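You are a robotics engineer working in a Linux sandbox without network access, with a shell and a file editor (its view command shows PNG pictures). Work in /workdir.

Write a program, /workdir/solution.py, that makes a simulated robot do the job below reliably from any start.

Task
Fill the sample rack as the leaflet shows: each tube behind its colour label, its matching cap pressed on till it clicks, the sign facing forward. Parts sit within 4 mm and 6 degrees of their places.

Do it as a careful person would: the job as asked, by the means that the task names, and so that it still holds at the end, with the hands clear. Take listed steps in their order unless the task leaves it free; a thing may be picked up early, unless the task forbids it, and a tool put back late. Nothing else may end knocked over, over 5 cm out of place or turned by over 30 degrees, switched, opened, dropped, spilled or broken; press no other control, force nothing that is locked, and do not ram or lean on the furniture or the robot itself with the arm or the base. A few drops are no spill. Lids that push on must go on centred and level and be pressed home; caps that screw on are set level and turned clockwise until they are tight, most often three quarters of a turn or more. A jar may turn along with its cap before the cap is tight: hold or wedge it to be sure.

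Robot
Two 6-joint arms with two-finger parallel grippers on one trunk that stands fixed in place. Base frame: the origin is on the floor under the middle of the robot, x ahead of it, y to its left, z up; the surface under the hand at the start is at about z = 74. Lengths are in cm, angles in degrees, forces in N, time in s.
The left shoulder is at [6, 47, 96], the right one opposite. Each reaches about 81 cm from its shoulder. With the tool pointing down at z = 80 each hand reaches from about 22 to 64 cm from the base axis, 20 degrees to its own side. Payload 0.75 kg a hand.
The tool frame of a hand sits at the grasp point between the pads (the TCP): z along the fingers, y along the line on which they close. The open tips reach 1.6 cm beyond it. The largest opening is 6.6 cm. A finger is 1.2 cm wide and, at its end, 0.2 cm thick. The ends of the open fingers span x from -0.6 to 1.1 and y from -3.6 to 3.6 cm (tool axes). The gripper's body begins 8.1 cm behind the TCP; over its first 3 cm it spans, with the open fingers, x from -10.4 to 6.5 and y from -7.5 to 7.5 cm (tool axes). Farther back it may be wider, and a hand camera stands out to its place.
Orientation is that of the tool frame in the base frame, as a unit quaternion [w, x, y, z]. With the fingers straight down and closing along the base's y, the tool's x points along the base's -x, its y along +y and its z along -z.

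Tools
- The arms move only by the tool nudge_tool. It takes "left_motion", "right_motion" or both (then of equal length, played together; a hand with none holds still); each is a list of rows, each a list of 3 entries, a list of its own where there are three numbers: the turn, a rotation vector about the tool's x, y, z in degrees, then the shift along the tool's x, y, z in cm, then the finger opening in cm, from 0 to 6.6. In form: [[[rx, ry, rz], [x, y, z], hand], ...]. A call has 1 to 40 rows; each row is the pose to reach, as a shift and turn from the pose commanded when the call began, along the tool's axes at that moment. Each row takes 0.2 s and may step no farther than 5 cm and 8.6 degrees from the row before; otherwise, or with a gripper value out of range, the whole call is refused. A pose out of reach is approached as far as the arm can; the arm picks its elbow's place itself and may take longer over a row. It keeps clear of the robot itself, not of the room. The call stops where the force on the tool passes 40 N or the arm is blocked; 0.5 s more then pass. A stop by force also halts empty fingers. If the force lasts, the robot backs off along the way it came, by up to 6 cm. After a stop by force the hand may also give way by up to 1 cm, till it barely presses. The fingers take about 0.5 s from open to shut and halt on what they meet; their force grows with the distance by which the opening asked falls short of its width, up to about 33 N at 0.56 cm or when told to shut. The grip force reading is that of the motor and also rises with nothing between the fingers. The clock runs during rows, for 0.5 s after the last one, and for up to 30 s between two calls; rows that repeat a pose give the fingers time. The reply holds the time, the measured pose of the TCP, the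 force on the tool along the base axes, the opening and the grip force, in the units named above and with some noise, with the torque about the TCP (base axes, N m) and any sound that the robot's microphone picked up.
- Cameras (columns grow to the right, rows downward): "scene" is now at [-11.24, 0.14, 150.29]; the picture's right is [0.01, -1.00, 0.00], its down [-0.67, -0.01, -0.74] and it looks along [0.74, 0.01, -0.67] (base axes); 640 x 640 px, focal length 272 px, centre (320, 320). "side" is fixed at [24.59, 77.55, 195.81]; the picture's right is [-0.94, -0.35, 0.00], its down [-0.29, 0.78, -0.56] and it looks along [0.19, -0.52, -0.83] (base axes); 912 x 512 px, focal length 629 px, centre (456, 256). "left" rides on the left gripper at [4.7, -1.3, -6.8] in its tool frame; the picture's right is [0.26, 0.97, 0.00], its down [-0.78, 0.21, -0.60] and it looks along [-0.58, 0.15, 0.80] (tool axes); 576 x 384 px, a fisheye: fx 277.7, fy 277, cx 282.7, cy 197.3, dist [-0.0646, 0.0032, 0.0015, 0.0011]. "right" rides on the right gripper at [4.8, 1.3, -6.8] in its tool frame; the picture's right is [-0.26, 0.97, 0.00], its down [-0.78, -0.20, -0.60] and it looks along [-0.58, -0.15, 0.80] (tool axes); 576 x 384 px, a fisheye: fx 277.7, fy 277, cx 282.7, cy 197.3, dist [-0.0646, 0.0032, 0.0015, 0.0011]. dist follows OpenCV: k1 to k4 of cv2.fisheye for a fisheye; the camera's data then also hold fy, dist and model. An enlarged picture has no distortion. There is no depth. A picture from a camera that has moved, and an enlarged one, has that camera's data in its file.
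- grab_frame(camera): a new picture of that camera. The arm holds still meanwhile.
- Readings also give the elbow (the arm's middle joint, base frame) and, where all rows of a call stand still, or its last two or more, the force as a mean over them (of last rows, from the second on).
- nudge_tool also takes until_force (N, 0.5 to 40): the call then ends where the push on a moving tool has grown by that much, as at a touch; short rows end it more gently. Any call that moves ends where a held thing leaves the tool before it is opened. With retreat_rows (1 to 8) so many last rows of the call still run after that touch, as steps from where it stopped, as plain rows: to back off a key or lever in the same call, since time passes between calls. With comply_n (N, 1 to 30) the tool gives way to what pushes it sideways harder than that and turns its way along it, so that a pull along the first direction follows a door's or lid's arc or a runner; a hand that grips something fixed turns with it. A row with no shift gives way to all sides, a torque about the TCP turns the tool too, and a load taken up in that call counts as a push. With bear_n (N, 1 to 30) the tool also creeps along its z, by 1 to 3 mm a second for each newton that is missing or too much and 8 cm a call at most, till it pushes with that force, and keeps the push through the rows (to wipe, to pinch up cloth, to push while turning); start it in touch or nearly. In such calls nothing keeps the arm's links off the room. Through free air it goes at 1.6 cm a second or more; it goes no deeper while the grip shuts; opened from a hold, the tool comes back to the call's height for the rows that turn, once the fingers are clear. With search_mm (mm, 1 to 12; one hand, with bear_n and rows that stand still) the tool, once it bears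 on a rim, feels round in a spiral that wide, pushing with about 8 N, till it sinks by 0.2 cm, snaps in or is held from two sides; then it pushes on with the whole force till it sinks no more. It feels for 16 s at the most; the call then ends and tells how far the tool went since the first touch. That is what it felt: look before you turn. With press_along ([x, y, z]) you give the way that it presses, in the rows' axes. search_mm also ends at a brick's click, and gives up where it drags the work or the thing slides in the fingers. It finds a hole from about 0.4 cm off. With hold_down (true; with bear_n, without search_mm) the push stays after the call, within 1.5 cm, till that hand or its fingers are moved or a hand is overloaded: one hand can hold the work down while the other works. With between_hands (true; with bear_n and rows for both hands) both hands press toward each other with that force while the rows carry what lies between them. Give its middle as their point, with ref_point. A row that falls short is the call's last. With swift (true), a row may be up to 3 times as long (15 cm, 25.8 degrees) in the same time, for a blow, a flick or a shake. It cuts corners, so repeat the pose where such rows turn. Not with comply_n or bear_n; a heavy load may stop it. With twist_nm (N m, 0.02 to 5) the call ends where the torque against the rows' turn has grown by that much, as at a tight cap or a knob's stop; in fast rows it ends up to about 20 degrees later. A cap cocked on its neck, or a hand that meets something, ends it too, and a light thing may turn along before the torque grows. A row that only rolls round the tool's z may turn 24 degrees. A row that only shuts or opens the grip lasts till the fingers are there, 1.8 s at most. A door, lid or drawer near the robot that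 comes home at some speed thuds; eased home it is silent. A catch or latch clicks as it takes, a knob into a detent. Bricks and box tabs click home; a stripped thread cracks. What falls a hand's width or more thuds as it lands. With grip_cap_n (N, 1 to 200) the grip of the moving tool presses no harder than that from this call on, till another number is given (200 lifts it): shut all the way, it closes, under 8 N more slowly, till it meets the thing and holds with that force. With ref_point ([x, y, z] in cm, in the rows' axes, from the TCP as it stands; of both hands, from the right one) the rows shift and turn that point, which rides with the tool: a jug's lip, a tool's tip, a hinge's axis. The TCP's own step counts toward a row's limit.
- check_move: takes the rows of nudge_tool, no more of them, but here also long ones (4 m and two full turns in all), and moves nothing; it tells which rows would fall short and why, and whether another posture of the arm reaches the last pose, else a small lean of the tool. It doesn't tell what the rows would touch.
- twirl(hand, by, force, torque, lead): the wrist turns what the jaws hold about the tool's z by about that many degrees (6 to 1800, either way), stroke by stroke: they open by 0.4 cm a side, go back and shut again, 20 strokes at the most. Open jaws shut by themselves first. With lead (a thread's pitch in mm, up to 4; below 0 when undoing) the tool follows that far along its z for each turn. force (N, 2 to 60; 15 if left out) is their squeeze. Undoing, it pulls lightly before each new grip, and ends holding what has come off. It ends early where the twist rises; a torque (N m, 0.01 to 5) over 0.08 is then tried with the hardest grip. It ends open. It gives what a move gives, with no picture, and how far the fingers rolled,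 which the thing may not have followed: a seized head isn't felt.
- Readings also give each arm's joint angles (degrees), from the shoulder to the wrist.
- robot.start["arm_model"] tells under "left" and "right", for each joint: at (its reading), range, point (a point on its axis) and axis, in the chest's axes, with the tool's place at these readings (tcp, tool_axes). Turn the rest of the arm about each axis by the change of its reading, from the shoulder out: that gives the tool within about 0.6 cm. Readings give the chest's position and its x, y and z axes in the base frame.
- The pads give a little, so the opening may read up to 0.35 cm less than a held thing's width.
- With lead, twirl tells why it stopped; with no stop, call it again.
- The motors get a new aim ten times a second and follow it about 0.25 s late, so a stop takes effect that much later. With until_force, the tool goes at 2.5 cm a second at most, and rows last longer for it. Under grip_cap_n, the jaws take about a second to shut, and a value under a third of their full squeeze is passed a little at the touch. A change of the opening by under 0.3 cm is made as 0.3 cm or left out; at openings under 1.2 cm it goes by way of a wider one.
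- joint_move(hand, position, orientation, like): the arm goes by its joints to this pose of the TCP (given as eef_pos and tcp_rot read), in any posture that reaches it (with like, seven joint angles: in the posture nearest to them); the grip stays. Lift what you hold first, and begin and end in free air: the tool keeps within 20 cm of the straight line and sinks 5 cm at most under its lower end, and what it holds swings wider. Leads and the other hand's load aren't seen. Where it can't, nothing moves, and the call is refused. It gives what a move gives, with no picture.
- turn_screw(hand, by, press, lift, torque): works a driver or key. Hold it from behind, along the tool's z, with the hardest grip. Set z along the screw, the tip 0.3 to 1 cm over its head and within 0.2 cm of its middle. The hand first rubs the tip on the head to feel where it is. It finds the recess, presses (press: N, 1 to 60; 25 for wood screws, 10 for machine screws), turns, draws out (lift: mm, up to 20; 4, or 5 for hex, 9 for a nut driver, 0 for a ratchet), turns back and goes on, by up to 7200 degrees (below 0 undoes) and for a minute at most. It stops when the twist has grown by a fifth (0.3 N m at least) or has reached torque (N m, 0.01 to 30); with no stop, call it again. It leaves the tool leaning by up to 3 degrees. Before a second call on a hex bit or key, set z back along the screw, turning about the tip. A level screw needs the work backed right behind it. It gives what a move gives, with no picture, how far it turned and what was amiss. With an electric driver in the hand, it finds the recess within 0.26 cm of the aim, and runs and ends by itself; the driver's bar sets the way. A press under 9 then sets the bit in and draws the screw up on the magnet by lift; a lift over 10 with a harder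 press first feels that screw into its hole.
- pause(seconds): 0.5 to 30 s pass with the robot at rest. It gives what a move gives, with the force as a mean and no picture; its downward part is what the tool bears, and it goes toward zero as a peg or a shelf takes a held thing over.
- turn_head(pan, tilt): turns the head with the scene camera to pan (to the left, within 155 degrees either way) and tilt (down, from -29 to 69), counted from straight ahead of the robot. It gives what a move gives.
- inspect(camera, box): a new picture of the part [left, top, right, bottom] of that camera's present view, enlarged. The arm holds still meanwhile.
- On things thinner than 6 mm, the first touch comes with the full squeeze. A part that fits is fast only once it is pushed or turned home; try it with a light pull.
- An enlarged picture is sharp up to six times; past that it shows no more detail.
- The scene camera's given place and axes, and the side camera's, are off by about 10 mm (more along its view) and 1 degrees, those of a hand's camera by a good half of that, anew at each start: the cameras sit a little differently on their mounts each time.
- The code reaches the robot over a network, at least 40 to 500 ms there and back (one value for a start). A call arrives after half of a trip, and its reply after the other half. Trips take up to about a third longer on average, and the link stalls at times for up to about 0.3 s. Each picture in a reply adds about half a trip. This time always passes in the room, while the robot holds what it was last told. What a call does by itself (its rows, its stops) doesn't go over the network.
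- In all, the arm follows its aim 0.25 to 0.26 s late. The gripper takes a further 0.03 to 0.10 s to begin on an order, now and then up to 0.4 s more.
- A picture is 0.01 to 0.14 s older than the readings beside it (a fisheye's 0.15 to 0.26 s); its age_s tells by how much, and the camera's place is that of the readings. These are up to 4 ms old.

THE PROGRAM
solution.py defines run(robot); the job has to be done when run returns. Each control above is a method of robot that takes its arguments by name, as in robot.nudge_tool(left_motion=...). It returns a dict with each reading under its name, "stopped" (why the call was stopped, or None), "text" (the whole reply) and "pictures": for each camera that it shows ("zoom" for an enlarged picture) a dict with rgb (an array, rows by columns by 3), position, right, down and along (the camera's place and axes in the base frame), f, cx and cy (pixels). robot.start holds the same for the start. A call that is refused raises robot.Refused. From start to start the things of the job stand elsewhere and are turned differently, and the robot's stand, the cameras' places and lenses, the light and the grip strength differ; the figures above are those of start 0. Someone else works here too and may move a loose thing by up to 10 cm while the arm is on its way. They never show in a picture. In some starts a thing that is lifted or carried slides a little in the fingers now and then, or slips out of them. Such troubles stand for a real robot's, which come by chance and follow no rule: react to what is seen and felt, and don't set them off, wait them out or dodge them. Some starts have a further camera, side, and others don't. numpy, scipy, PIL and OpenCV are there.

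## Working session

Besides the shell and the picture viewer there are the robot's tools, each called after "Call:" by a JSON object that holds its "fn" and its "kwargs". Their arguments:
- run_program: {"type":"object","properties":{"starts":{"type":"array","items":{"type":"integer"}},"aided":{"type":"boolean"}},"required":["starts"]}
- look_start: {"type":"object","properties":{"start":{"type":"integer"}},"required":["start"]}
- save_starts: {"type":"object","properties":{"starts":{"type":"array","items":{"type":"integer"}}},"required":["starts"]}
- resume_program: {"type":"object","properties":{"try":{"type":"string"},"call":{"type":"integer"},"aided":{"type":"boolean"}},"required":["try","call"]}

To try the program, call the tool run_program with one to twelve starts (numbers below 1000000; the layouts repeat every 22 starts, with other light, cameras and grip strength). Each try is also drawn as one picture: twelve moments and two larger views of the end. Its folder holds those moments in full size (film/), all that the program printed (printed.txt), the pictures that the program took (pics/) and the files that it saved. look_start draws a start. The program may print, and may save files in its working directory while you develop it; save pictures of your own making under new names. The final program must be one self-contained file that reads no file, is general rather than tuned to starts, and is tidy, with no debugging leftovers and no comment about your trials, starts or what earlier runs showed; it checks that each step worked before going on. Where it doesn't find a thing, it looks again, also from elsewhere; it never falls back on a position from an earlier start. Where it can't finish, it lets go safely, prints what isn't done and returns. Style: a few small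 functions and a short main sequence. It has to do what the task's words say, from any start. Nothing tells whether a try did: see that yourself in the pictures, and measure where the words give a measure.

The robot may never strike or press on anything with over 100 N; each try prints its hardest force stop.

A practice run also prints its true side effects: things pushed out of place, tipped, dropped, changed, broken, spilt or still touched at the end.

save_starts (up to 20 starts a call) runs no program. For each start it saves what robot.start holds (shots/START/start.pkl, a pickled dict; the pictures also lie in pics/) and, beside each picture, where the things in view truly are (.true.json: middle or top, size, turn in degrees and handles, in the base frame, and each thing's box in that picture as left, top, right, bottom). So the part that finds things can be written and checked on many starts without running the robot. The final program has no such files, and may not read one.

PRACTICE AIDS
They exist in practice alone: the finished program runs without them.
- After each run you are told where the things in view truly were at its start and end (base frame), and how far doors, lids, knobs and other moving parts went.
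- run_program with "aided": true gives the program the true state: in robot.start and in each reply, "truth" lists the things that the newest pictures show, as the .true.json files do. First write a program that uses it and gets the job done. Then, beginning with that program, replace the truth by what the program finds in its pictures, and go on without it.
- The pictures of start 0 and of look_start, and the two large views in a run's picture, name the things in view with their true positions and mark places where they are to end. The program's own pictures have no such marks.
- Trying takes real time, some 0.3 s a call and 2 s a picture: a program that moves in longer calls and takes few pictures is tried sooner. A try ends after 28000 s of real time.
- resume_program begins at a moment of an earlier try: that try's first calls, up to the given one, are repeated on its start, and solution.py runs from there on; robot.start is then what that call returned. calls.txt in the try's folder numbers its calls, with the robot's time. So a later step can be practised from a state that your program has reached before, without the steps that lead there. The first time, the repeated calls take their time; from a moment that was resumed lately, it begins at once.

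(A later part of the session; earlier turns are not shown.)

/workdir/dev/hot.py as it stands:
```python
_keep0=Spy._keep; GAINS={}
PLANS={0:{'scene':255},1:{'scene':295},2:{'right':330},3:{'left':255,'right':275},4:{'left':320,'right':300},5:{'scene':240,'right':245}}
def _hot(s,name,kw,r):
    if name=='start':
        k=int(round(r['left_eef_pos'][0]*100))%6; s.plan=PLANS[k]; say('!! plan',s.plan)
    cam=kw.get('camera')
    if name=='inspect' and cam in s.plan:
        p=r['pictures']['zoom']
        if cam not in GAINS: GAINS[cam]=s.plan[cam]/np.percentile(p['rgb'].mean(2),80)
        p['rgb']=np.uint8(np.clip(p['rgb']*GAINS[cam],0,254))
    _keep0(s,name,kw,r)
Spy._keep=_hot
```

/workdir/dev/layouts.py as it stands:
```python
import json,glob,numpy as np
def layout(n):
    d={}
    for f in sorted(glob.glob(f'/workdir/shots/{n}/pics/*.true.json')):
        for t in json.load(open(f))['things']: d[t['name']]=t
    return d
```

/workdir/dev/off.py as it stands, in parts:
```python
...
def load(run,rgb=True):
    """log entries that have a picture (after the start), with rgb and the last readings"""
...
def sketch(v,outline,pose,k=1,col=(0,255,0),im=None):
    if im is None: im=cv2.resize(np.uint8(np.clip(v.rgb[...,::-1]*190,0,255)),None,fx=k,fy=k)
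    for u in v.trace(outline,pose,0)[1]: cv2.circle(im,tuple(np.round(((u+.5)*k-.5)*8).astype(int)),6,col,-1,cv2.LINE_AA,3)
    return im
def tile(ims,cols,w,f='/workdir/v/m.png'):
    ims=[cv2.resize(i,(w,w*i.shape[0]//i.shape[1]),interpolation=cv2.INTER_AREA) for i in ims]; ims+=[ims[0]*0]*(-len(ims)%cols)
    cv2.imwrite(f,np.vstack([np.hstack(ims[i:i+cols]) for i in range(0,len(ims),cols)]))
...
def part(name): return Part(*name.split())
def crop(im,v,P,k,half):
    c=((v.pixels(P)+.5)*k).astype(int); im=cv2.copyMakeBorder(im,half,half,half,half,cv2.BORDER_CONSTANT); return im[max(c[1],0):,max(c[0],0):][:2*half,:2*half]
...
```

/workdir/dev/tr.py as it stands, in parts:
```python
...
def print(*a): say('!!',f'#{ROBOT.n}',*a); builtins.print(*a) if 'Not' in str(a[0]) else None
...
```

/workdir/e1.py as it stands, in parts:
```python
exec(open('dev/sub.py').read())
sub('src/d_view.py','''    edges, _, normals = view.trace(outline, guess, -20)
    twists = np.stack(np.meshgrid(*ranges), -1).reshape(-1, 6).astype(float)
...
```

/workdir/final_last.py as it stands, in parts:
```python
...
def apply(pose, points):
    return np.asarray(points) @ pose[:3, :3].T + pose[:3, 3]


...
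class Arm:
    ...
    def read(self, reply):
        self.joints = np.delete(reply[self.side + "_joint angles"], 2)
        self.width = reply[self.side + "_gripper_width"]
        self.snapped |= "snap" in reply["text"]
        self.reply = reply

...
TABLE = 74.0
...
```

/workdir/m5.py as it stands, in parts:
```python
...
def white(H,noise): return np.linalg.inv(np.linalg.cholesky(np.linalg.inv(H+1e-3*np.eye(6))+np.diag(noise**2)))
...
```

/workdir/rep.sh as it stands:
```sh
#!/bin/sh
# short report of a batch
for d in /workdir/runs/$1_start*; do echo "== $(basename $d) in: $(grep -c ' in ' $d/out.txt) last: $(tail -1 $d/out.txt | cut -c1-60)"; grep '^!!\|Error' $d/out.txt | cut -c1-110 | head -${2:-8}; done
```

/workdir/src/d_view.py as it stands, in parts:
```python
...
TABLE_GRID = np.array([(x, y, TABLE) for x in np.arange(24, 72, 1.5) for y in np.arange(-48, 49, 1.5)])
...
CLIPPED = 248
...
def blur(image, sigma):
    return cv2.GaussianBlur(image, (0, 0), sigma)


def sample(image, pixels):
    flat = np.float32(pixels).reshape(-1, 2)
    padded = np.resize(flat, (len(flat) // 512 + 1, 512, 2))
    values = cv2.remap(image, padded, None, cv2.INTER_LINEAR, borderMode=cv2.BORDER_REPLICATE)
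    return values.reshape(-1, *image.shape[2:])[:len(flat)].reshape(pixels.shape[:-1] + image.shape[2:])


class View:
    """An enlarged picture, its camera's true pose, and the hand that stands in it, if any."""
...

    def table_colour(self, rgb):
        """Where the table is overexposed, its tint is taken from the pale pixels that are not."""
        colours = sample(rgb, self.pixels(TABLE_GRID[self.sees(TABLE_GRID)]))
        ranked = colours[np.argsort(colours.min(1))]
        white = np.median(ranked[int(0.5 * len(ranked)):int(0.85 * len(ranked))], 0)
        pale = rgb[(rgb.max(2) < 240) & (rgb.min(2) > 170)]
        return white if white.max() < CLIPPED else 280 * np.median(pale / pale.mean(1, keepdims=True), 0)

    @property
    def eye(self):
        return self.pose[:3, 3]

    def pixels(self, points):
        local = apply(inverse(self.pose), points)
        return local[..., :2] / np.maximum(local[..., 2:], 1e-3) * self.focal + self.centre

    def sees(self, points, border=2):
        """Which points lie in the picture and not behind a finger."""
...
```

Call:
{"fn": "run_program", "kwargs": {"starts": [100,101,102,103,104,106]}}

```text
start 100: the program ran to its end; ended at 1316 s after 823 calls; force stops 0; side effects: none; picture: runs/062_start100/film.png
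truly, at the start (base frame, cm): sample rack middle [58.6, -10.9, 79.9], turned -90.0 degrees; black button tube middle [40.2, 22.6, 78.8], turned -100.0 degrees; red button tube middle [43.1, -24.6, 78.8], turned -67.0 degrees; blue button tube middle [62.1, 12.1, 78.8], turned -111.0 degrees; yellow button tube middle [61.0, -41.5, 78.8], turned -122.0 degrees; green button tube middle [59.8, 20.3, 78.8], turned -96.0 degrees; pink button tube middle [54.1, -52.6, 78.8], turned -63.0 degrees; orange button tube middle [53.4, 9.8, 78.8], turned -111.0 degrees; purple button tube middle [64.3, -32.0, 78.8], turned -56.0 degrees; header sign middle [72.8, 17.9, 79.2], turned -129.0 degrees; black tube cap middle [32.8, -25.1, 75.0], turned 143.0 degrees; red tube cap middle [51.6, 26.6, 75.0], turned -4.0 degrees; blue tube cap middle [33.9, -38.3, 75.0], turned 146.0 degrees; yellow tube cap middle [47.2, 4.5, 75.0], turned -56.0 degrees; green tube cap middle [40.6, -30.2, 75.0], turned 57.0 degrees; pink tube cap middle [38.9, 8.5, 75.0], turned -179.0 degrees
truly, at the end (base frame, cm): sample rack middle [35.8, -1.4, 79.9], turned -90.0 degrees; black button tube middle [31.4, 9.9, 79.8], turned -68.0 degrees; red button tube middle [31.3, 3.4, 79.8], turned -11.0 degrees; blue button tube middle [31.3, -2.9, 79.8], turned -79.0 degrees; yellow button tube middle [31.3, -9.6, 79.8], turned -102.0 degrees; green button tube middle [37.8, 6.7, 83.0], turned -76.0 degrees; pink button tube middle [37.7, 0.3, 83.0], turned -33.0 degrees; orange button tube middle [37.7, -6.3, 83.0], turned -134.0 degrees; purple button tube middle [37.8, -12.8, 83.0], turned -51.0 degrees; header sign middle [42.1, -1.3, 88.7], turned -90.0 degrees; black tube cap middle [31.4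, 9.9, 84.4], turned 73.0 degrees; red tube cap middle [31.3, 3.4, 84.4], turned 15.0 degrees; blue tube cap middle [31.3, -2.9, 84.4], turned -124.0 degrees; yellow tube cap middle [31.3, -9.6, 84.4], turned -57.0 degrees; green tube cap middle [37.8, 6.7, 87.6], turned 17.0 degrees; pink tube cap middle [37.7, 0.3, 87.6], turned 172.0 degrees

start 101: the program ran to its end; ended at 1280 s after 754 calls; force stops 0; side effects: none; picture: runs/062_start101/film.png
truly, at the start (base frame, cm): sample rack middle [50.9, -0.6, 79.9], turned 155.0 degrees; black button tube middle [61.9, 42.3, 78.8], turned -117.0 degrees; red button tube middle [58.4, -23.6, 78.8], turned -122.0 degrees; blue button tube middle [61.2, 17.0, 78.8], turned 106.0 degrees; yellow button tube middle [58.5, -31.4, 78.8], turned 101.0 degrees; green button tube middle [57.9, 31.1, 78.8], turned -90.0 degrees; pink button tube middle [50.9, -34.8, 78.8], turned -73.0 degrees; orange button tube middle [51.5, 21.2, 78.8], turned -117.0 degrees; purple button tube middle [52.7, -18.0, 78.8], turned -107.0 degrees; header sign middle [66.7, 30.9, 79.2], turned -88.0 degrees; black tube cap middle [39.6, -27.7, 75.0], turned 120.0 degrees; red tube cap middle [35.1, 32.9, 75.0], turned -34.0 degrees; blue tube cap middle [41.6, -39.6, 75.0], turned -151.0 degrees; yellow tube cap middle [38.0, 18.9, 75.0], turned -30.0 degrees; green tube cap middle [51.4, -24.0, 75.0], turned 93.0 degrees; pink tube cap middle [47.2, 33.0, 75.0], turned -24.0 degrees
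truly, at the end (base frame, cm): sample rack middle [36.7, -0.8, 79.9], turned -89.0 degrees; black button tube middle [31.9, 10.6, 79.8], turned -121.0 degrees; red button tube middle [32.2, 3.9, 79.8], turned -147.0 degrees; blue button tube middle [32.2, -2.5, 79.8], turned 124.0 degrees; yellow button tube middle [32.4, -9.1, 79.8], turned 113.0 degrees; green button tube middle [38.5, 7.4, 83.0], turned -75.0 degrees; pink button tube middle [38.5, 0.8, 83.0], turned -75.0 degrees; orange button tube middle [38.7, -5.6, 83.0], turned -122.0 degrees; purple button tube middle [38.9, -12.2, 83.0], turned -123.0 degrees; header sign middle [43.0, -0.6, 88.7], turned -89.0 degrees; black tube cap middle [31.9, 10.6, 84.4], turned 70.0 degrees; red tube cap middle [32.2, 3.9, 84.4], turned -4.0 degrees; blue tube cap middle [32.2, -2.5, 84.4], turned 167.0 degrees; yellow tube cap middle [32.4, -9.1, 84.4], turned -30.0 degrees; green tube cap middle [38.5, 7.4, 87.6], turned 124.0 degrees; pink tube cap middle [38.5, 0.8, 87.6], turned -101.0 degrees

start 102: the program ran to its end; ended at 1126 s after 708 calls; force stops 0; side effects: none; picture: runs/062_start102/film.png
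truly, at the start (base frame, cm): sample rack middle [56.5, -0.7, 79.9], turned -100.0 degrees; black button tube middle [58.0, 44.9, 78.8], turned -177.0 degrees; red button tube middle [63.5, -24.3, 78.8], turned -66.0 degrees; blue button tube middle [53.7, 27.9, 78.8], turned -55.0 degrees; yellow button tube middle [58.2, -31.6, 78.8], turned -67.0 degrees; green button tube middle [52.5, 34.2, 78.8], turned -79.0 degrees; pink button tube middle [58.1, -40.6, 78.8], turned -115.0 degrees; orange button tube middle [42.8, 12.5, 78.8], turned -70.0 degrees; purple button tube middle [41.1, -13.3, 78.8], turned -119.0 degrees; header sign middle [63.6, 32.8, 79.2], turned -65.0 degrees; black tube cap middle [55.4, -25.2, 75.0], turned 118.0 degrees; red tube cap middle [36.2, 28.8, 75.0], turned 15.0 degrees; blue tube cap middle [34.8, -40.1, 75.0], turned -155.0 degrees; yellow tube cap middle [42.2, 20.6, 75.0], turned -88.0 degrees; green tube cap middle [47.8, -20.9, 75.0], turned 66.0 degrees; pink tube cap middle [46.7, 30.3, 75.0], turned -63.0 degrees
truly, at the end (base frame, cm): sample rack middle [35.7, -1.3, 79.9], turned -96.0 degrees; black button tube middle [32.5, 10.6, 79.8], turned -159.0 degrees; red button tube middle [31.8, 4.0, 79.8], turned -63.0 degrees; blue button tube middle [31.0, -2.4, 79.8], turned -41.0 degrees; yellow button tube middle [30.2, -8.8, 79.8], turned -64.0 degrees; green button tube middle [38.6, 6.7, 83.0], turned -62.0 degrees; pink button tube middle [37.7, 0.1, 83.0], turned -107.0 degrees; orange button tube middle [37.0, -6.3, 83.0], turned -80.0 degrees; purple button tube middle [36.4, -12.8, 83.0], turned 148.0 degrees; header sign middle [42.0, -2.1, 88.7], turned -96.0 degrees; black tube cap middle [32.5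, 10.6, 84.4], turned 157.0 degrees; red tube cap middle [31.8, 4.0, 84.4], turned 35.0 degrees; blue tube cap middle [31.0, -2.4, 84.4], turned -165.0 degrees; yellow tube cap middle [30.2, -8.8, 84.4], turned -72.0 degrees; green tube cap middle [38.6, 6.7, 87.6], turned 48.0 degrees; pink tube cap middle [37.7, 0.1, 87.6], turned -103.0 degrees

start 103: the program ran to its end; ended at 1225 s after 748 calls; force stops 0; side effects: none; picture: runs/062_start103/film.png
truly, at the start (base frame, cm): sample rack middle [58.9, 8.9, 79.9], turned -93.0 degrees; black button tube middle [39.2, 44.2, 78.8], turned -23.0 degrees; red button tube middle [56.9, -9.7, 78.8], turned -82.0 degrees; blue button tube middle [57.8, 38.0, 78.8], turned -92.0 degrees; yellow button tube middle [63.1, -23.8, 78.8], turned -114.0 degrees; green button tube middle [51.6, 40.1, 78.8], turned -116.0 degrees; pink button tube middle [57.5, -22.8, 78.8], turned 14.0 degrees; orange button tube middle [59.5, 28.8, 78.8], turned -53.0 degrees; purple button tube middle [51.4, -11.7, 78.8], turned -54.0 degrees; header sign middle [70.5, 40.6, 79.2], turned -82.0 degrees; black tube cap middle [36.7, -16.5, 75.0], turned 118.0 degrees; red tube cap middle [52.0, 46.1, 75.0], turned 17.0 degrees; blue tube cap middle [42.7, -33.9, 75.0], turned 159.0 degrees; yellow tube cap middle [42.9, 29.2, 75.0], turned -87.0 degrees; green tube cap middle [32.2, 1.8, 75.0], turned 97.0 degrees; pink tube cap middle [41.7, 37.1, 75.0], turned -132.0 degrees
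truly, at the end (base frame, cm): sample rack middle [36.9, -0.6, 79.9], turned -91.0 degrees; black button tube middle [39.2, 44.2, 78.8], turned -23.0 degrees; red button tube middle [56.9, -9.7, 78.8], turned -81.0 degrees; blue button tube middle [57.8, 38.0, 78.8], turned -92.0 degrees; yellow button tube middle [63.1, -23.8, 78.8], turned -114.0 degrees; green button tube middle [39.0, 7.5, 83.0], turned -157.0 degrees; pink button tube middle [38.9, 1.0, 83.0], turned 15.0 degrees; orange button tube middle [38.7, -5.5, 83.0], turned -64.0 degrees; purple button tube middle [29.4, -29.6, 78.8], turned -95.0 degrees; header sign middle [70.5, 40.6, 79.2], turned -82.0 degrees; black tube cap middle [34.8, -44.6, 75.0], turned -31.0 degrees; red tube cap middle [52.0, 46.1, 75.0], turned 17.0 degrees; blue tube cap middle [42.7, -33.9, 75.0], turned 159.0 degrees; yellow tube cap middle [42.9, 29.2, 75.0], turned -87.0 degrees; green tube cap middle [30.5, 30.9, 75.0], turned -144.0 degrees; pink tube cap middle [41.7, 37.1, 75.0], turned -132.0 degrees
Not done: purple tube, black tube, red tube, blue tube, yellow tube, green cap, pink cap, orange cap, purple cap, black cap, red cap, blue cap, yellow cap, sign

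start 104: the program ran to its end; ended at 1355 s after 827 calls; force stops 0; side effects: none; picture: runs/062_start104/film.png
truly, at the start (base frame, cm): sample rack middle [55.0, -5.9, 79.9], turned 5.0 degrees; black button tube middle [51.1, 41.9, 78.8], turned 155.0 degrees; red button tube middle [59.2, -23.5, 78.8], turned -122.0 degrees; blue button tube middle [37.6, 19.1, 78.8], turned 133.0 degrees; yellow button tube middle [62.1, -29.4, 78.8], turned -95.0 degrees; green button tube middle [55.8, 30.7, 78.8], turned -114.0 degrees; pink button tube middle [63.9, -37.9, 78.8], turned -80.0 degrees; orange button tube middle [44.4, 13.7, 78.8], turned -92.0 degrees; purple button tube middle [64.6, -22.2, 78.8], turned -104.0 degrees; header sign middle [75.6, 18.1, 79.2], turned -103.0 degrees; black tube cap middle [51.8, -26.4, 75.0], turned 95.0 degrees; red tube cap middle [55.2, 20.0, 75.0], turned 28.0 degrees; blue tube cap middle [32.6, -28.8, 75.0], turned 152.0 degrees; yellow tube cap middle [56.1, 8.8, 75.0], turned -127.0 degrees; green tube cap middle [33.0, -12.2, 75.0], turned 56.0 degrees; pink tube cap middle [36.7, 24.3, 75.0], turned -88.0 degrees
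truly, at the end (base frame, cm): sample rack middle [33.5, -2.0, 79.9], turned -87.0 degrees; black button tube middle [28.4, 9.2, 79.8], turned 172.0 degrees; red button tube middle [28.6, 2.7, 79.8], turned -75.0 degrees; blue button tube middle [29.0, -3.9, 79.8], turned 173.0 degrees; yellow button tube middle [29.4, -10.3, 79.8], turned -82.0 degrees; green button tube middle [35.0, 6.2, 83.0], turned -104.0 degrees; pink button tube middle [35.2, -0.2, 83.0], turned -63.0 degrees; orange button tube middle [35.7, -6.7, 83.0], turned -115.0 degrees; purple button tube middle [36.1, -13.2, 83.0], turned -119.0 degrees; header sign middle [39.8, -1.5, 88.7], turned -87.0 degrees; black tube cap middle [28.4, 9.2, 84.4], turned 85.0 degrees; red tube cap middle [28.6, 2.7, 84.4], turned -2.0 degrees; blue tube cap middle [29.0, -3.9, 84.4], turned 133.0 degrees; yellow tube cap middle [29.4, -10.3, 84.4], turned 124.0 degrees; green tube cap middle [35.0, 6.2, 87.6], turned -23.0 degrees; pink tube cap middle [35.2, -0.2, 87.6], turned -152.0 degrees

start 106: the program ran to its end; ended at 1461 s after 988 calls; force stops 0; side effects: none; picture: runs/062_start106/film.png
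truly, at the start (base frame, cm): sample rack middle [63.7, -10.8, 79.9], turned -79.0 degrees; black button tube middle [60.2, 25.2, 78.8], turned -97.0 degrees; red button tube middle [47.3, -21.5, 78.8], turned -85.0 degrees; blue button tube middle [45.0, 5.3, 78.8], turned -113.0 degrees; yellow button tube middle [64.0, -34.6, 78.8], turned -88.0 degrees; green button tube middle [58.7, 10.5, 78.8], turned -110.0 degrees; pink button tube middle [53.8, -49.6, 78.8], turned -116.0 degrees; orange button tube middle [50.5, -1.6, 78.8], turned -71.0 degrees; purple button tube middle [64.5, -39.7, 78.8], turned -128.0 degrees; header sign middle [70.4, 20.1, 79.2], turned -126.0 degrees; black tube cap middle [39.9, -28.8, 75.0], turned 73.0 degrees; red tube cap middle [52.7, 11.5, 75.0], turned 51.0 degrees; blue tube cap middle [55.8, -37.4, 75.0], turned 178.0 degrees; yellow tube cap middle [36.7, 4.6, 75.0], turned -66.0 degrees; green tube cap middle [49.8, -34.8, 75.0], turned 41.0 degrees; pink tube cap middle [33.3, 11.4, 75.0], turned -90.0 degrees
truly, at the end (base frame, cm): sample rack middle [36.6, -1.8, 79.9], turned -90.0 degrees; black button tube middle [32.1, 9.5, 79.8], turned -82.0 degrees; red button tube middle [32.0, 3.0, 79.8], turned -26.0 degrees; blue button tube middle [32.1, -3.5, 79.8], turned -73.0 degrees; yellow button tube middle [32.1, -10.0, 79.8], turned -69.0 degrees; green button tube middle [38.5, 6.3, 83.0], turned -80.0 degrees; pink button tube middle [38.4, -0.2, 83.0], turned -69.0 degrees; orange button tube middle [38.4, -6.7, 83.0], turned -78.0 degrees; purple button tube middle [38.6, -13.2, 83.0], turned -146.0 degrees; header sign middle [42.9, -1.7, 88.7], turned -90.0 degrees; black tube cap middle [32.1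, 9.5, 84.4], turned 25.0 degrees; red tube cap middle [32.0, 3.0, 84.4], turned -68.0 degrees; blue tube cap middle [32.1, -3.5, 84.4], turned -165.0 degrees; yellow tube cap middle [32.1, -10.0, 84.4], turned 176.0 degrees; green tube cap middle [38.5, 6.3, 87.6], turned 122.0 degrees; pink tube cap middle [38.4, -0.2, 87.6], turned -73.0 degrees
```

```bash
cd /workdir && ./rep.sh 062 12
```

```text
== 062_start100 in: 18 last: !! #823 The rack is filled.
!! plan {'scene': 255}
!! #566 the blue tube is not where it was
!! #823 The rack is filled.
== 062_start101 in: 17 last: !! #754 The rack is filled.
!! plan {'left': 255, 'right': 275}
!! #754 The rack is filled.
== 062_start102 in: 17 last: !! #708 The rack is filled.
!! plan {'right': 330}
!! #708 The rack is filled.
== 062_start103 in: 3 last: !! #748 Not done: purple tube, black tube, red tube, blue tu
!! plan {'left': 320, 'right': 300}
!! #84 the red tube is not where it was
!! #95 the red tube is not where it was
!! #106 the red tube is not where it was
!! #126 the red tube is not where it was
!! #149 the red tube is not where it was
!! #172 the red tube is not where it was
!! #532 the purple tube is not where it was
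!! #558 the purple tube is not where it was
!! #583 the purple tube is not where it was
!! #611 the purple tube is not where it was
!! #650 the purple tube is not where it was
== 062_start104 in: 17 last: !! #827 The rack is filled.
!! plan {'scene': 240, 'right': 245}
!! #454 the orange cap has been moved
!! #827 The rack is filled.
== 062_start106 in: 20 last: !! #988 The rack is filled.
!! plan {'scene': 295}
!! #87 the orange tube is not where it was
!! #99 the orange tube is not where it was
!! #178 the pink cap has been moved
!! #775 the red cap has been moved
!! #795 the red cap is not in the fingers
!! #815 the red cap is not in the fingers
!! #940 the sign has slid in the fingers
!! #988 The rack is filled.
```

```bash
cd /workdir && grep -E 'locate (red|purple) tube' runs/062_start103/out.txt | cut -c1-90; cat > t9.py <<'E'
exec(open('dev/off.py').read())
log,ps=load('062_start103',False); ims=[]
first=next(p for p in ps if p['camera']=='right'); raw=cv2.imread(first['file']); g=300/np.percentile(raw.mean(2),80); print(g,first['view'][1])
v=View({**first['pic'],'rgb':raw[...,::-1]},first['view'][0],None,*first['view'][2:]); print(v.white*g, v.white/v.white.mean(), first['view'][1]/first['view'][1].mean())
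for p in ps:
    if p['note'] and p['note'][0]=='locate' and p['note'][1] in('red tube','purple tube') and len(ims)<27:
        raw=cv2.imread(p['file'])[...,::-1]; hot=np.uint8(np.clip(raw*g,0,254)); q=part(p['note'][1]); f=p['note'][2]
        v=View({**p['pic'],'rgb':hot},*p['view']); L=np.uint8(np.dstack([v.layers[q.layer]]*3)*255)
        ims+=[crop(i,v,apply(f,4.5*Z),1,130) for i in (raw[...,::-1].copy(),sketch(v,q.outline,f,im=hot[...,::-1].copy()),L)]
tile(ims,9,220)
E
timeout 200 python t9.py
```

```text
#61 locate purple tube [51.82 -11.49] moved [0.32 0.11] sup 0.35 
#63 locate purple tube [51.74 -11.43] moved [-0.07 0.06] sup 0.40 
#84 locate red tube [56.83 -9.78] moved [-0.27 -0.28] sup 0.32 
#95 locate red tube [57.23 -9.36] moved [0.13 0.14] sup 0.33 
#106 locate red tube [57.47 -9.39] moved [-0.33 0.11] sup 0.24 
#126 locate red tube [57.44 -9.52] moved [0.34 -0.02] sup 0.27 
#149 locate red tube [57.46 -9.57] moved [-0.34 -0.07] sup 0.28 
#172 locate red tube [56.85 -9.78] moved [-0.25 -0.28] sup 0.25 
#532 locate purple tube [31.52 -26.61] moved [1.72 2.49] sup 0.22 
#558 locate purple tube [31.15 -27.72] moved [1.35 2.08] sup 0.25 
#583 locate purple tube [29.93 -29.68] moved [-0.57 0.12] sup 0.33 
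#609 locate purple tube [42.70 -22.98] moved [0.30 -0.18] sup 0.42 
#611 locate purple tube [42.61 -23.04] moved [-0.08 -0.06] sup 0.33 
#648 locate purple tube [42.70 -22.98] moved [0.30 -0.18] sup 0.38 
#650 locate purple tube [42.57 -23.05] moved [-0.13 -0.06] sup 0.32 
#718 locate purple tube [30.11 -27.29] moved [0.31 1.81] sup 0.29 
#743 locate purple tube [32.24 -28.65] moved [2.44 1.15] sup 0.33 
1.978021978021978 [306.66 286.76 245.95]
[314.57 310.5  290.66] [1.03 1.02 0.95] [1.1  1.02 0.88]
```

View /workdir/v/m.png

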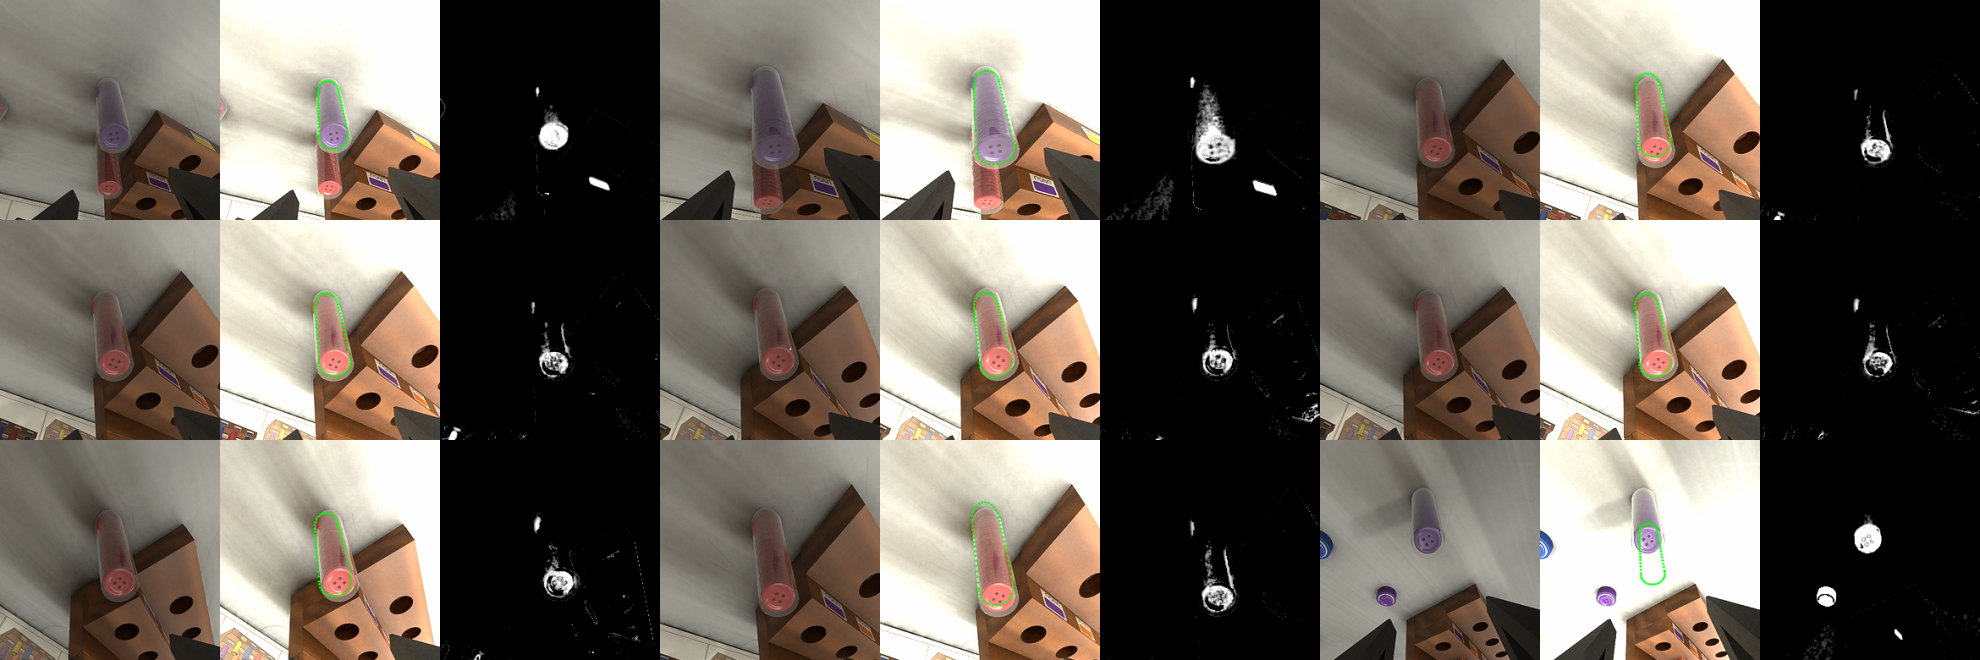

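```bash
cd /workdir && cat > t8.py <<'E'
exec(open('dev/off.py').read())
import os
R={}; G=np.array([(x, y, TABLE) for x in np.arange(24, 72, .4) for y in np.arange(-48, 49, .4)])
for d in sorted(glob.glob('runs/05[0-4]_start*')+glob.glob('runs/03[6-9]_start*')):
    if not os.path.exists(d+'/log.pkl'): continue
    try: ps=[p for p in load(d,False)[1] if p['view']]
    except Exception as e: continue
    for side in('left','right','scene'):
        p=next((p for p in ps if p['camera']==side),None)
        if p is None or p['n']>20: continue
        raw=cv2.imread(p['file'])[...,::-1]; pose,white,hand,opening=p['view']; true=white/white.mean()
        v=View({**p['pic'],'rgb':raw},pose,white,hand,opening); px=v.pixels(G[v.sees(G)])
        for lv in(260,300,350,420):
            rgb=blur(np.float32(np.clip(raw*(lv/white.mean()),0,254)),.7)
            def ch(c): return np.median(c/c.mean(1,keepdims=True),0) if len(c) else np.ones(3)
            col=sample(rgb,px); un=col[(col.max(1)<240)&(col.min(1)>170)]
            a=rgb.reshape(-1,3); ok=(a.max(1)<240); pale=a[ok&(a.min(1)>170)]; cool=pale[np.argsort(pale[:,0]/pale[:,2])]
            g=a[ok&(a.min(1)>25)]; cg=g[np.argsort(g[:,0]/g[:,2])]
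            est={'pale':ch(pale),'grid':ch(un),'all':ch(g),'cool':ch(cool[:len(cool)//3]),'coolall':ch(cg[:len(cg)//2])}
            for k,e in est.items(): R.setdefault((side=='scene',k,lv),[]).append(np.log(e/true))
for k,v in sorted(R.items()):
    v=np.array(v,float); print(k,len(v),np.round(v.mean(0),3).tolist(),np.round(v.std(0),3).tolist(),np.round(np.sort(abs(v-v.mean(0)).max(1))[[-8,-1]],3).tolist())
E
timeout 500 python t8.py
```

```text
(False, 'all', 260) 173 [0.028, -0.0, -0.032] [0.009, 0.002, 0.012] [0.025, 0.03]
(False, 'all', 300) 173 [0.035, -0.002, -0.041] [0.009, 0.003, 0.013] [0.024, 0.032]
(False, 'all', 350) 173 [0.036, -0.003, -0.042] [0.009, 0.003, 0.012] [0.023, 0.033]
(False, 'all', 420) 173 [0.036, -0.003, -0.042] [0.009, 0.003, 0.012] [0.023, 0.032]
(False, 'cool', 260) 173 [-0.007, 0.001, 0.006] [0.005, 0.001, 0.006] [0.008, 0.052]
(False, 'cool', 300) 173 [-0.012, -0.002, 0.015] [0.014, 0.004, 0.018] [0.042, 0.074]
(False, 'cool', 350) 173 [-0.018, -0.009, 0.029] [0.019, 0.005, 0.024] [0.052, 0.088]
(False, 'cool', 420) 173 [-0.008, -0.01, 0.018] [0.012, 0.003, 0.014] [0.031, 0.102]
(False, 'coolall', 260) 173 [0.006, -0.002, -0.005] [0.005, 0.002, 0.006] [0.011, 0.02]
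(False, 'coolall', 300) 173 [0.011, -0.005, -0.008] [0.006, 0.002, 0.007] [0.014, 0.022]
(False, 'coolall', 350) 173 [0.013, -0.006, -0.01] [0.006, 0.002, 0.008] [0.017, 0.025]
(False, 'coolall', 420) 173 [0.014, -0.006, -0.011] [0.007, 0.002, 0.009] [0.017, 0.029]
(False, 'grid', 260) 173 [0.002, 0.001, -0.004] [0.004, 0.001, 0.005] [0.009, 0.012]
(False, 'grid', 300) 173 [0.0, -0.001, -0.001] [0.014, 0.007, 0.021] [0.04, 0.155]
(False, 'grid', 350) 173 [-0.01, -0.008, 0.018] [0.023, 0.017, 0.037] [0.074, 0.163]
(False, 'grid', 420) 173 [-0.013, -0.014, 0.029] [0.025, 0.026, 0.042] [0.09, 0.175]
(False, 'pale', 260) 173 [0.001, 0.003, -0.004] [0.005, 0.001, 0.006] [0.011, 0.022]
(False, 'pale', 300) 173 [0.007, 0.004, -0.011] [0.014, 0.002, 0.017] [0.044, 0.075]
(False, 'pale', 350) 173 [0.002, -0.004, 0.001] [0.009, 0.004, 0.011] [0.029, 0.051]
(False, 'pale', 420) 173 [0.004, -0.008, 0.004] [0.006, 0.002, 0.007] [0.012, 0.057]
(True, 'all', 260) 86 [0.007, -0.011, -0.009] [0.004, 0.003, 0.006] [0.008, 0.02]
(True, 'all', 300) 86 [0.008, -0.016, -0.006] [0.008, 0.002, 0.014] [0.024, 0.056]
(True, 'all', 350) 86 [0.002, -0.017, 0.009] [0.006, 0.002, 0.01] [0.013, 0.043]
(True, 'all', 420) 86 [-0.001, -0.016, 0.014] [0.004, 0.002, 0.005] [0.008, 0.014]
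(True, 'cool', 260) 86 [-0.004, 0.0, 0.004] [0.01, 0.002, 0.011] [0.007, 0.089]
(True, 'cool', 300) 86 [-0.017, -0.008, 0.027] [0.018, 0.006, 0.024] [0.036, 0.101]
(True, 'cool', 350) 86 [-0.033, -0.015, 0.053] [0.02, 0.007, 0.029] [0.043, 0.088]
(True, 'cool', 420) 86 [-0.022, -0.017, 0.044] [0.021, 0.006, 0.032] [0.061, 0.103]
(True, 'coolall', 260) 86 [-0.003, -0.01, 0.015] [0.003, 0.002, 0.004] [0.007, 0.013]
(True, 'coolall', 300) 86 [-0.005, -0.013, 0.019] [0.003, 0.002, 0.004] [0.007, 0.013]
(True, 'coolall', 350) 86 [-0.006, -0.014, 0.02] [0.003, 0.002, 0.004] [0.007, 0.013]
(True, 'coolall', 420) 86 [-0.006, -0.014, 0.021] [0.004, 0.002, 0.004] [0.007, 0.013]
(True, 'grid', 260) 86 [0.004, 0.001, -0.006] [0.004, 0.001, 0.005] [0.009, 0.011]
(True, 'grid', 300) 86 [0.007, -0.0, -0.009] [0.006, 0.002, 0.007] [0.009, 0.041]
(True, 'grid', 350) 86 [0.005, -0.004, -0.004] [0.011, 0.004, 0.017] [0.018, 0.089]
(True, 'grid', 420) 86 [-0.002, -0.012, 0.015] [0.018, 0.01, 0.034] [0.069, 0.108]
(True, 'pale', 260) 86 [0.005, 0.002, -0.007] [0.003, 0.001, 0.004] [0.007, 0.012]
(True, 'pale', 300) 86 [0.009, 0.001, -0.011] [0.01, 0.002, 0.012] [0.011, 0.095]
(True, 'pale', 350) 86 [0.002, -0.005, 0.003] [0.015, 0.005, 0.021] [0.028, 0.102]
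(True, 'pale', 420) 86 [-0.008, -0.013, 0.024] [0.01, 0.003, 0.013] [0.012, 0.082]
```

```bash
cd /workdir && python - <<'E'
f='src/d_view.py'; s=open(f).read()
old=s[s.index('    def table_colour'):s.index('    @property\n    def eye')]
new='''    def table_colour(self, rgb):
        """Where the table is overexposed, its tint is taken from the cooler half of the pixels that are not."""
        colours = sample(rgb, self.pixels(TABLE_GRID[self.sees(TABLE_GRID)]))
        ranked = colours[np.argsort(colours.min(1))]
        white = np.median(ranked[int(0.5 * len(ranked)):int(0.85 * len(ranked))], 0)
        if white.max() < CLIPPED:
            return white
        sound = rgb[(rgb.max(2) < 240) & (rgb.min(2) > 25)]
        cool = sound[np.argsort(sound[:, 0] / sound[:, 2])[:len(sound) // 2]]
        return 280 * np.median(cool / cool.mean(1, keepdims=True), 0)

'''
open(f,'w').write(s.replace(old,new))
E
OMP_NUM_THREADS=1 OPENBLAS_NUM_THREADS=1 timeout 400 python t6.py src 12 | head -17; ./mk.sh dev/tr.py dev/hot.py; grep -E -B2 '^!!' runs/062_start106/out.txt | cut -c1-110 | tail -32
```

```text
locate err90 / sup10 / shown10 at [None, 225, 250, 290, 350, 420]
green tube   14 | 0.00 0.70  0.7 | 0.01 0.70  0.7 | 0.01 0.69  0.8 | 0.05 0.69  0.8 | 0.21 0.62  1.0 | 2.61 0.28  0.5
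pink tube    18 | 0.00 0.69  1.0 | 0.03 0.71  1.0 | 0.10 0.76  1.0 | 0.21 0.61  0.9 | 0.94 0.12  0.1 | 2.40 0.07  0.1
orange tube  23 | 0.00 0.80  0.8 | 0.01 0.80  0.7 | 0.11 0.85  0.9 | 0.13 0.78  0.9 | 2.56 0.25  0.4 | 3.78 0.07  0.1
purple tube  19 | 0.00 0.71  0.7 | 0.00 0.71  0.7 | 0.04 0.75  0.8 | 0.04 0.77  0.8 | 0.63 0.45  0.8 | 0.76 0.31  0.5
black tube    7 | 0.00 0.51 -0.1 | 0.00 0.51 -0.1 | 0.04 0.45  0.2 | 0.02 0.53  0.1 | 0.06 0.37  0.0 | 2.37 0.24  0.0
red tube     20 | 0.00 0.70  0.8 | 0.00 0.70  0.8 | 0.03 0.74  0.8 | 0.05 0.71  0.9 | 0.08 0.49  0.9 | 2.72 0.26  0.6
blue tube    18 | 0.00 0.81  0.6 | 0.00 0.81  0.6 | 0.02 0.83  0.7 | 0.09 0.86  0.8 | 0.86 0.46  0.8 | 3.32 0.27  0.5
yellow tube  13 | 0.00 0.87  0.9 | 0.01 0.87  0.9 | 0.07 0.87  0.9 | 0.08 0.85  1.0 | 0.18 0.45  0.9 | 2.28 0.32  0.5
green cap    23 | 0.00 1.00  1.0 | 0.00 1.00  1.0 | 0.01 1.00  1.0 | 0.02 1.00  1.0 | 0.03 1.00  1.0 | 0.05 1.00  0.9
pink cap     13 | 0.00 1.00  1.0 | 0.01 0.98  0.7 | 0.04 1.00  0.9 | 0.12 0.66  0.5 | 0.21 0.42  0.2 | 1.28 0.12  0.1
orange cap    9 | 0.00 1.00  1.0 | 0.00 1.00  0.9 | 0.03 1.00  1.0 | 0.09 0.96  1.0 | 0.11 0.88  0.8 | 0.09 0.56  0.3
purple cap    9 | 0.00 1.00  1.0 | 0.00 1.00  1.0 | 0.02 1.00  1.0 | 0.02 1.00  1.0 | 0.04 1.00  1.0 | 0.05 1.00  1.0
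black cap    21 | 0.00 0.89  0.8 | 0.00 0.89  0.8 | 0.01 0.85  0.8 | 0.01 0.89  0.8 | 0.03 0.87  0.6 | 0.04 0.86  0.3
red cap      11 | 0.00 1.00  1.0 | 0.00 1.00  1.0 | 0.02 1.00  1.0 | 0.05 1.00  1.0 | 0.06 1.00  1.0 | 0.03 1.00  0.9
blue cap     12 | 0.00 1.00  1.0 | 0.00 1.00  1.0 | 0.01 1.00  1.0 | 0.04 1.00  1.0 | 0.04 1.00  1.0 | 0.04 1.00  1.0
yellow cap   26 | 0.00 1.00  1.0 | 0.00 1.00  1.0 | 0.03 1.00  1.0 | 0.06 0.90  1.0 | 0.10 0.87  1.0 | 0.08 0.86  0.9
--
#87 rack [63.38 -11.28 74.06] yaw -80.3 lean 0.2 sup 0.90
#87 locate orange tube [50.50 -1.76] moved [4.60 0.04] sup 0.93 
!! #87 the orange tube is not where it was
--
#99 rack [63.44 -11.29 74.10] yaw -80.0 lean 0.2 sup 0.92
#99 locate orange tube [49.15 -2.95] moved [3.25 -1.15] sup 0.25 
!! #99 the orange tube is not where it was
--
#176 survey 3 rack [63.47 -11.33] -80.0 true [63.47 -11.33] -80
#178 shown pink cap [-1.00]
!! #178 the pink cap has been moved
--
#773 locate red cap [28.95 26.37] moved [-0.15 0.17] sup 1.00 
#775 shown red cap [-0.88]
!! #775 the red cap has been moved
--
#786 locate red cap [21.86 32.33] moved [-0.24 0.53] sup 1.00 
#788 locate red cap [21.84 32.23] moved [-0.02 -0.10] sup 1.00 
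!! #795 the red cap is not in the fingers
--
#808 rack [36.36 -2.35 74.00] yaw -90.7 lean 0.1 sup 0.68
#808 locate red cap [22.12 32.34] moved [-0.05 -0.00] sup 1.00 
!! #815 the red cap is not in the fingers
--
#940 sign [42.22 34.80 92.24] yaw -90.0 lean 29.7 sup 0.66 None None None
#940 signhold [-3.07 0.00 9.09] lean 49.6
!! #940 the sign has slid in the fingers
--
#988 sign [42.78 -1.99 88.57] yaw -90.4 lean 0.3 sup 1.00 None None None
#988 miss [0.00 0.08 -0.00 -0.01 -0.00 -0.16] 4.15
!! #988 The rack is filled.
```

Call:
{"fn": "run_program", "kwargs": {"starts": [103,112,108,119]}}

```text
start 103: the program ran to its end; ended at 1210 s after 781 calls; force stops 0; side effects: none; picture: runs/063_start103/film.png
truly, at the start (base frame, cm): sample rack middle [58.9, 8.9, 79.9], turned -93.0 degrees; black button tube middle [39.2, 44.2, 78.8], turned -23.0 degrees; red button tube middle [56.9, -9.7, 78.8], turned -82.0 degrees; blue button tube middle [57.8, 38.0, 78.8], turned -92.0 degrees; yellow button tube middle [63.1, -23.8, 78.8], turned -114.0 degrees; green button tube middle [51.6, 40.1, 78.8], turned -116.0 degrees; pink button tube middle [57.5, -22.8, 78.8], turned 14.0 degrees; orange button tube middle [59.5, 28.8, 78.8], turned -53.0 degrees; purple button tube middle [51.4, -11.7, 78.8], turned -54.0 degrees; header sign middle [70.5, 40.6, 79.2], turned -82.0 degrees; black tube cap middle [36.7, -16.5, 75.0], turned 118.0 degrees; red tube cap middle [52.0, 46.1, 75.0], turned 17.0 degrees; blue tube cap middle [42.7, -33.9, 75.0], turned 159.0 degrees; yellow tube cap middle [42.9, 29.2, 75.0], turned -87.0 degrees; green tube cap middle [32.2, 1.8, 75.0], turned 97.0 degrees; pink tube cap middle [41.7, 37.1, 75.0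], turned -132.0 degrees
truly, at the end (base frame, cm): sample rack middle [35.6, -1.8, 79.9], turned -89.0 degrees; black button tube middle [31.1, 9.5, 79.8], turned -41.0 degrees; red button tube middle [31.1, 3.0, 79.8], turned -115.0 degrees; blue button tube middle [31.2, -3.3, 79.8], turned -96.0 degrees; yellow button tube middle [31.2, -9.9, 79.8], turned -102.0 degrees; green button tube middle [37.4, 6.5, 83.0], turned -102.0 degrees; pink button tube middle [37.5, -0.2, 83.0], turned 18.0 degrees; orange button tube middle [37.5, -6.6, 83.0], turned -68.0 degrees; purple button tube middle [37.8, -13.2, 83.0], turned -145.0 degrees; header sign middle [42.0, -1.7, 88.7], turned -89.0 degrees; black tube cap middle [31.1, 9.5, 84.4], turned 77.0 degrees; red tube cap middle [31.1, 3.0, 84.4], turned 15.0 degrees; blue tube cap middle [31.2, -3.3, 84.4], turned -140.0 degrees; yellow tube cap middle [31.2, -9.9, 84.4], turned -177.0 degrees; green tube cap middle [37.4, 6.5, 87.6], turned 25.0 degrees; pink tube cap middle [37.5, -0.2, 87.6], turned 109.0 degrees

start 112: the program ran to its end; ended at 1387 s after 904 calls; force stops 0; side effects: none; picture: runs/063_start112/film.png
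truly, at the start (base frame, cm): sample rack middle [58.0, 10.0, 79.9], turned -95.0 degrees; black button tube middle [52.2, 49.6, 78.8], turned -55.0 degrees; red button tube middle [41.4, -2.2, 78.8], turned -120.0 degrees; blue button tube middle [52.1, 38.1, 78.8], turned -64.0 degrees; yellow button tube middle [63.0, -13.3, 78.8], turned -127.0 degrees; green button tube middle [51.8, 44.1, 78.8], turned -81.0 degrees; pink button tube middle [58.8, -35.9, 78.8], turned -54.0 degrees; orange button tube middle [51.9, 32.5, 78.8], turned -82.0 degrees; purple button tube middle [54.5, -9.3, 78.8], turned -103.0 degrees; header sign middle [63.1, 41.5, 79.2], turned -60.0 degrees; black tube cap middle [52.7, -16.6, 75.0], turned 122.0 degrees; red tube cap middle [39.1, 44.8, 75.0], turned -167.0 degrees; blue tube cap middle [40.0, -34.3, 75.0], turned -139.0 degrees; yellow tube cap middle [35.2, 21.1, 75.0], turned -66.0 degrees; green tube cap middle [45.4, -9.7, 75.0], turned 57.0 degrees; pink tube cap middle [44.6, 25.0, 75.0], turned -43.0 degrees
truly, at the end (base frame, cm): sample rack middle [35.5, -0.6, 79.9], turned -90.0 degrees; black button tube middle [31.0, 10.8, 79.8], turned -56.0 degrees; red button tube middle [31.0, 4.2, 79.8], turned -123.0 degrees; blue button tube middle [31.1, -2.2, 79.8], turned -56.0 degrees; yellow button tube middle [31.0, -8.7, 79.8], turned -137.0 degrees; green button tube middle [37.5, 7.6, 83.0], turned -9.0 degrees; pink button tube middle [37.5, 1.1, 83.0], turned -34.0 degrees; orange button tube middle [37.4, -5.3, 83.0], turned -153.0 degrees; purple button tube middle [37.4, -11.9, 83.0], turned -33.0 degrees; header sign middle [41.9, -0.5, 88.7], turned -90.0 degrees; black tube cap middle [31.0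, 10.8, 84.4], turned 141.0 degrees; red tube cap middle [31.0, 4.2, 84.4], turned -167.0 degrees; blue tube cap middle [31.1, -2.2, 84.4], turned 169.0 degrees; yellow tube cap middle [31.0, -8.7, 84.4], turned -46.0 degrees; green tube cap middle [37.5, 7.6, 87.6], turned -93.0 degrees; pink tube cap middle [37.5, 1.1, 87.6], turned -42.0 degrees

start 108: the program ran to its end; ended at 1424 s after 861 calls; force stops 1, the hardest at 40 N; side effects: none; picture: runs/063_start108/film.png
truly, at the start (base frame, cm): sample rack middle [56.1, 3.0, 79.9], turned 5.0 degrees; black button tube middle [56.5, 43.9, 78.8], turned -61.0 degrees; red button tube middle [60.2, -16.8, 78.8], turned -83.0 degrees; blue button tube middle [39.6, 21.4, 78.8], turned -134.0 degrees; yellow button tube middle [59.2, -27.3, 78.8], turned -120.0 degrees; green button tube middle [51.1, 33.7, 78.8], turned 44.0 degrees; pink button tube middle [56.1, -33.8, 78.8], turned -91.0 degrees; orange button tube middle [46.9, 15.1, 78.8], turned -107.0 degrees; purple button tube middle [51.9, -17.6, 78.8], turned 116.0 degrees; header sign middle [61.2, 26.1, 79.2], turned -75.0 degrees; black tube cap middle [34.9, -16.2, 75.0], turned 84.0 degrees; red tube cap middle [51.3, 25.8, 75.0], turned 0.0 degrees; blue tube cap middle [34.9, -40.6, 75.0], turned 168.0 degrees; yellow tube cap middle [36.3, 11.1, 75.0], turned -125.0 degrees; green tube cap middle [41.9, -22.9, 75.0], turned 104.0 degrees; pink tube cap middle [39.0, 28.5, 75.0], turned -64.0 degrees
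truly, at the end (base frame, cm): sample rack middle [34.9, -1.7, 79.9], turned -93.0 degrees; black button tube middle [30.9, 10.0, 79.8], turned -73.0 degrees; red button tube middle [30.6, 3.4, 79.8], turned -98.0 degrees; blue button tube middle [30.3, -3.1, 79.8], turned -104.0 degrees; yellow button tube middle [29.9, -9.5, 79.8], turned -122.0 degrees; green button tube middle [37.3, 6.3, 83.0], turned 55.0 degrees; pink button tube middle [36.8, -0.2, 83.0], turned -81.0 degrees; orange button tube middle [36.5, -6.6, 83.0], turned 14.0 degrees; purple button tube middle [36.3, -13.2, 83.0], turned 120.0 degrees; header sign middle [41.1, -1.9, 88.7], turned -93.0 degrees; black tube cap middle [30.9, 10.0, 84.4], turned 164.0 degrees; red tube cap middle [30.6, 3.4, 84.4], turned 18.0 degrees; blue tube cap middle [30.3, -3.1, 84.4], turned 159.0 degrees; yellow tube cap middle [29.9, -9.5, 84.4], turned -174.0 degrees; green tube cap middle [37.3, 6.3, 87.6], turned 35.0 degrees; pink tube cap middle [36.8, -0.2, 87.6], turned -45.0 degrees

start 119: the program ran to its end; ended at 1355 s after 772 calls; force stops 0; side effects: none; picture: runs/063_start119/film.png
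truly, at the start (base frame, cm): sample rack middle [55.4, 1.4, 79.9], turned -94.0 degrees; black button tube middle [58.3, 38.0, 78.8], turned -128.0 degrees; red button tube middle [61.9, -26.5, 78.8], turned 12.0 degrees; blue button tube middle [60.1, 21.5, 78.8], turned -57.0 degrees; yellow button tube middle [62.3, -38.5, 78.8], turned -72.0 degrees; green button tube middle [66.1, 37.1, 78.8], turned -120.0 degrees; pink button tube middle [59.0, -32.8, 78.8], turned -110.0 degrees; orange button tube middle [43.0, 7.2, 78.8], turned -100.0 degrees; purple button tube middle [56.8, -19.5, 78.8], turned -76.0 degrees; header sign middle [77.4, 23.0, 79.2], turned -127.0 degrees; black tube cap middle [56.1, -26.2, 75.0], turned 62.0 degrees; red tube cap middle [45.7, 35.5, 75.0], turned -39.0 degrees; blue tube cap middle [37.6, -33.8, 75.0], turned 80.0 degrees; yellow tube cap middle [34.0, 12.6, 75.0], turned -91.0 degrees; green tube cap middle [42.3, -10.0, 75.0], turned 47.0 degrees; pink tube cap middle [40.4, 22.3, 75.0], turned -115.0 degrees
truly, at the end (base frame, cm): sample rack middle [36.1, -1.0, 79.9], turned -92.0 degrees; black button tube middle [32.1, 10.6, 79.8], turned -125.0 degrees; red button tube middle [31.8, 4.0, 79.8], turned 17.0 degrees; blue button tube middle [31.5, -2.4, 79.8], turned -50.0 degrees; yellow button tube middle [31.2, -9.0, 79.8], turned -57.0 degrees; green button tube middle [38.4, 7.0, 83.0], turned -147.0 degrees; pink button tube middle [38.0, 0.5, 83.0], turned -87.0 degrees; orange button tube middle [37.7, -5.9, 83.0], turned -87.0 degrees; purple button tube middle [37.7, -12.5, 83.0], turned -64.0 degrees; header sign middle [42.4, -1.4, 88.7], turned -92.0 degrees; black tube cap middle [32.1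, 10.6, 84.4], turned 84.0 degrees; red tube cap middle [31.8, 4.0, 84.4], turned -59.0 degrees; blue tube cap middle [31.5, -2.4, 84.4], turned 30.0 degrees; yellow tube cap middle [31.2, -9.0, 84.4], turned -91.0 degrees; green tube cap middle [38.4, 7.0, 87.6], turned -24.0 degrees; pink tube cap middle [38.0, 0.5, 87.6], turned -95.0 degrees
```

```bash
cd /workdir && ./rep.sh 063 12
```

```text
== 063_start103 in: 18 last: !! #781 The rack is filled.
!! plan {'left': 320, 'right': 300}
!! #113 the green cap is not where it was
!! #781 The rack is filled.
== 063_start108 in: 18 last: !! #861 The rack is filled.
!! plan {'scene': 295}
!! #861 The rack is filled.
== 063_start112 in: 18 last: !! #904 The rack is filled.
!! plan {'left': 320, 'right': 300}
!! #419 the rack is not where it was
!! #696 the black cap does not go home
!! #904 The rack is filled.
== 063_start119 in: 17 last: !! #772 The rack is filled.
!! plan {'right': 330}
!! #772 The rack is filled.
```

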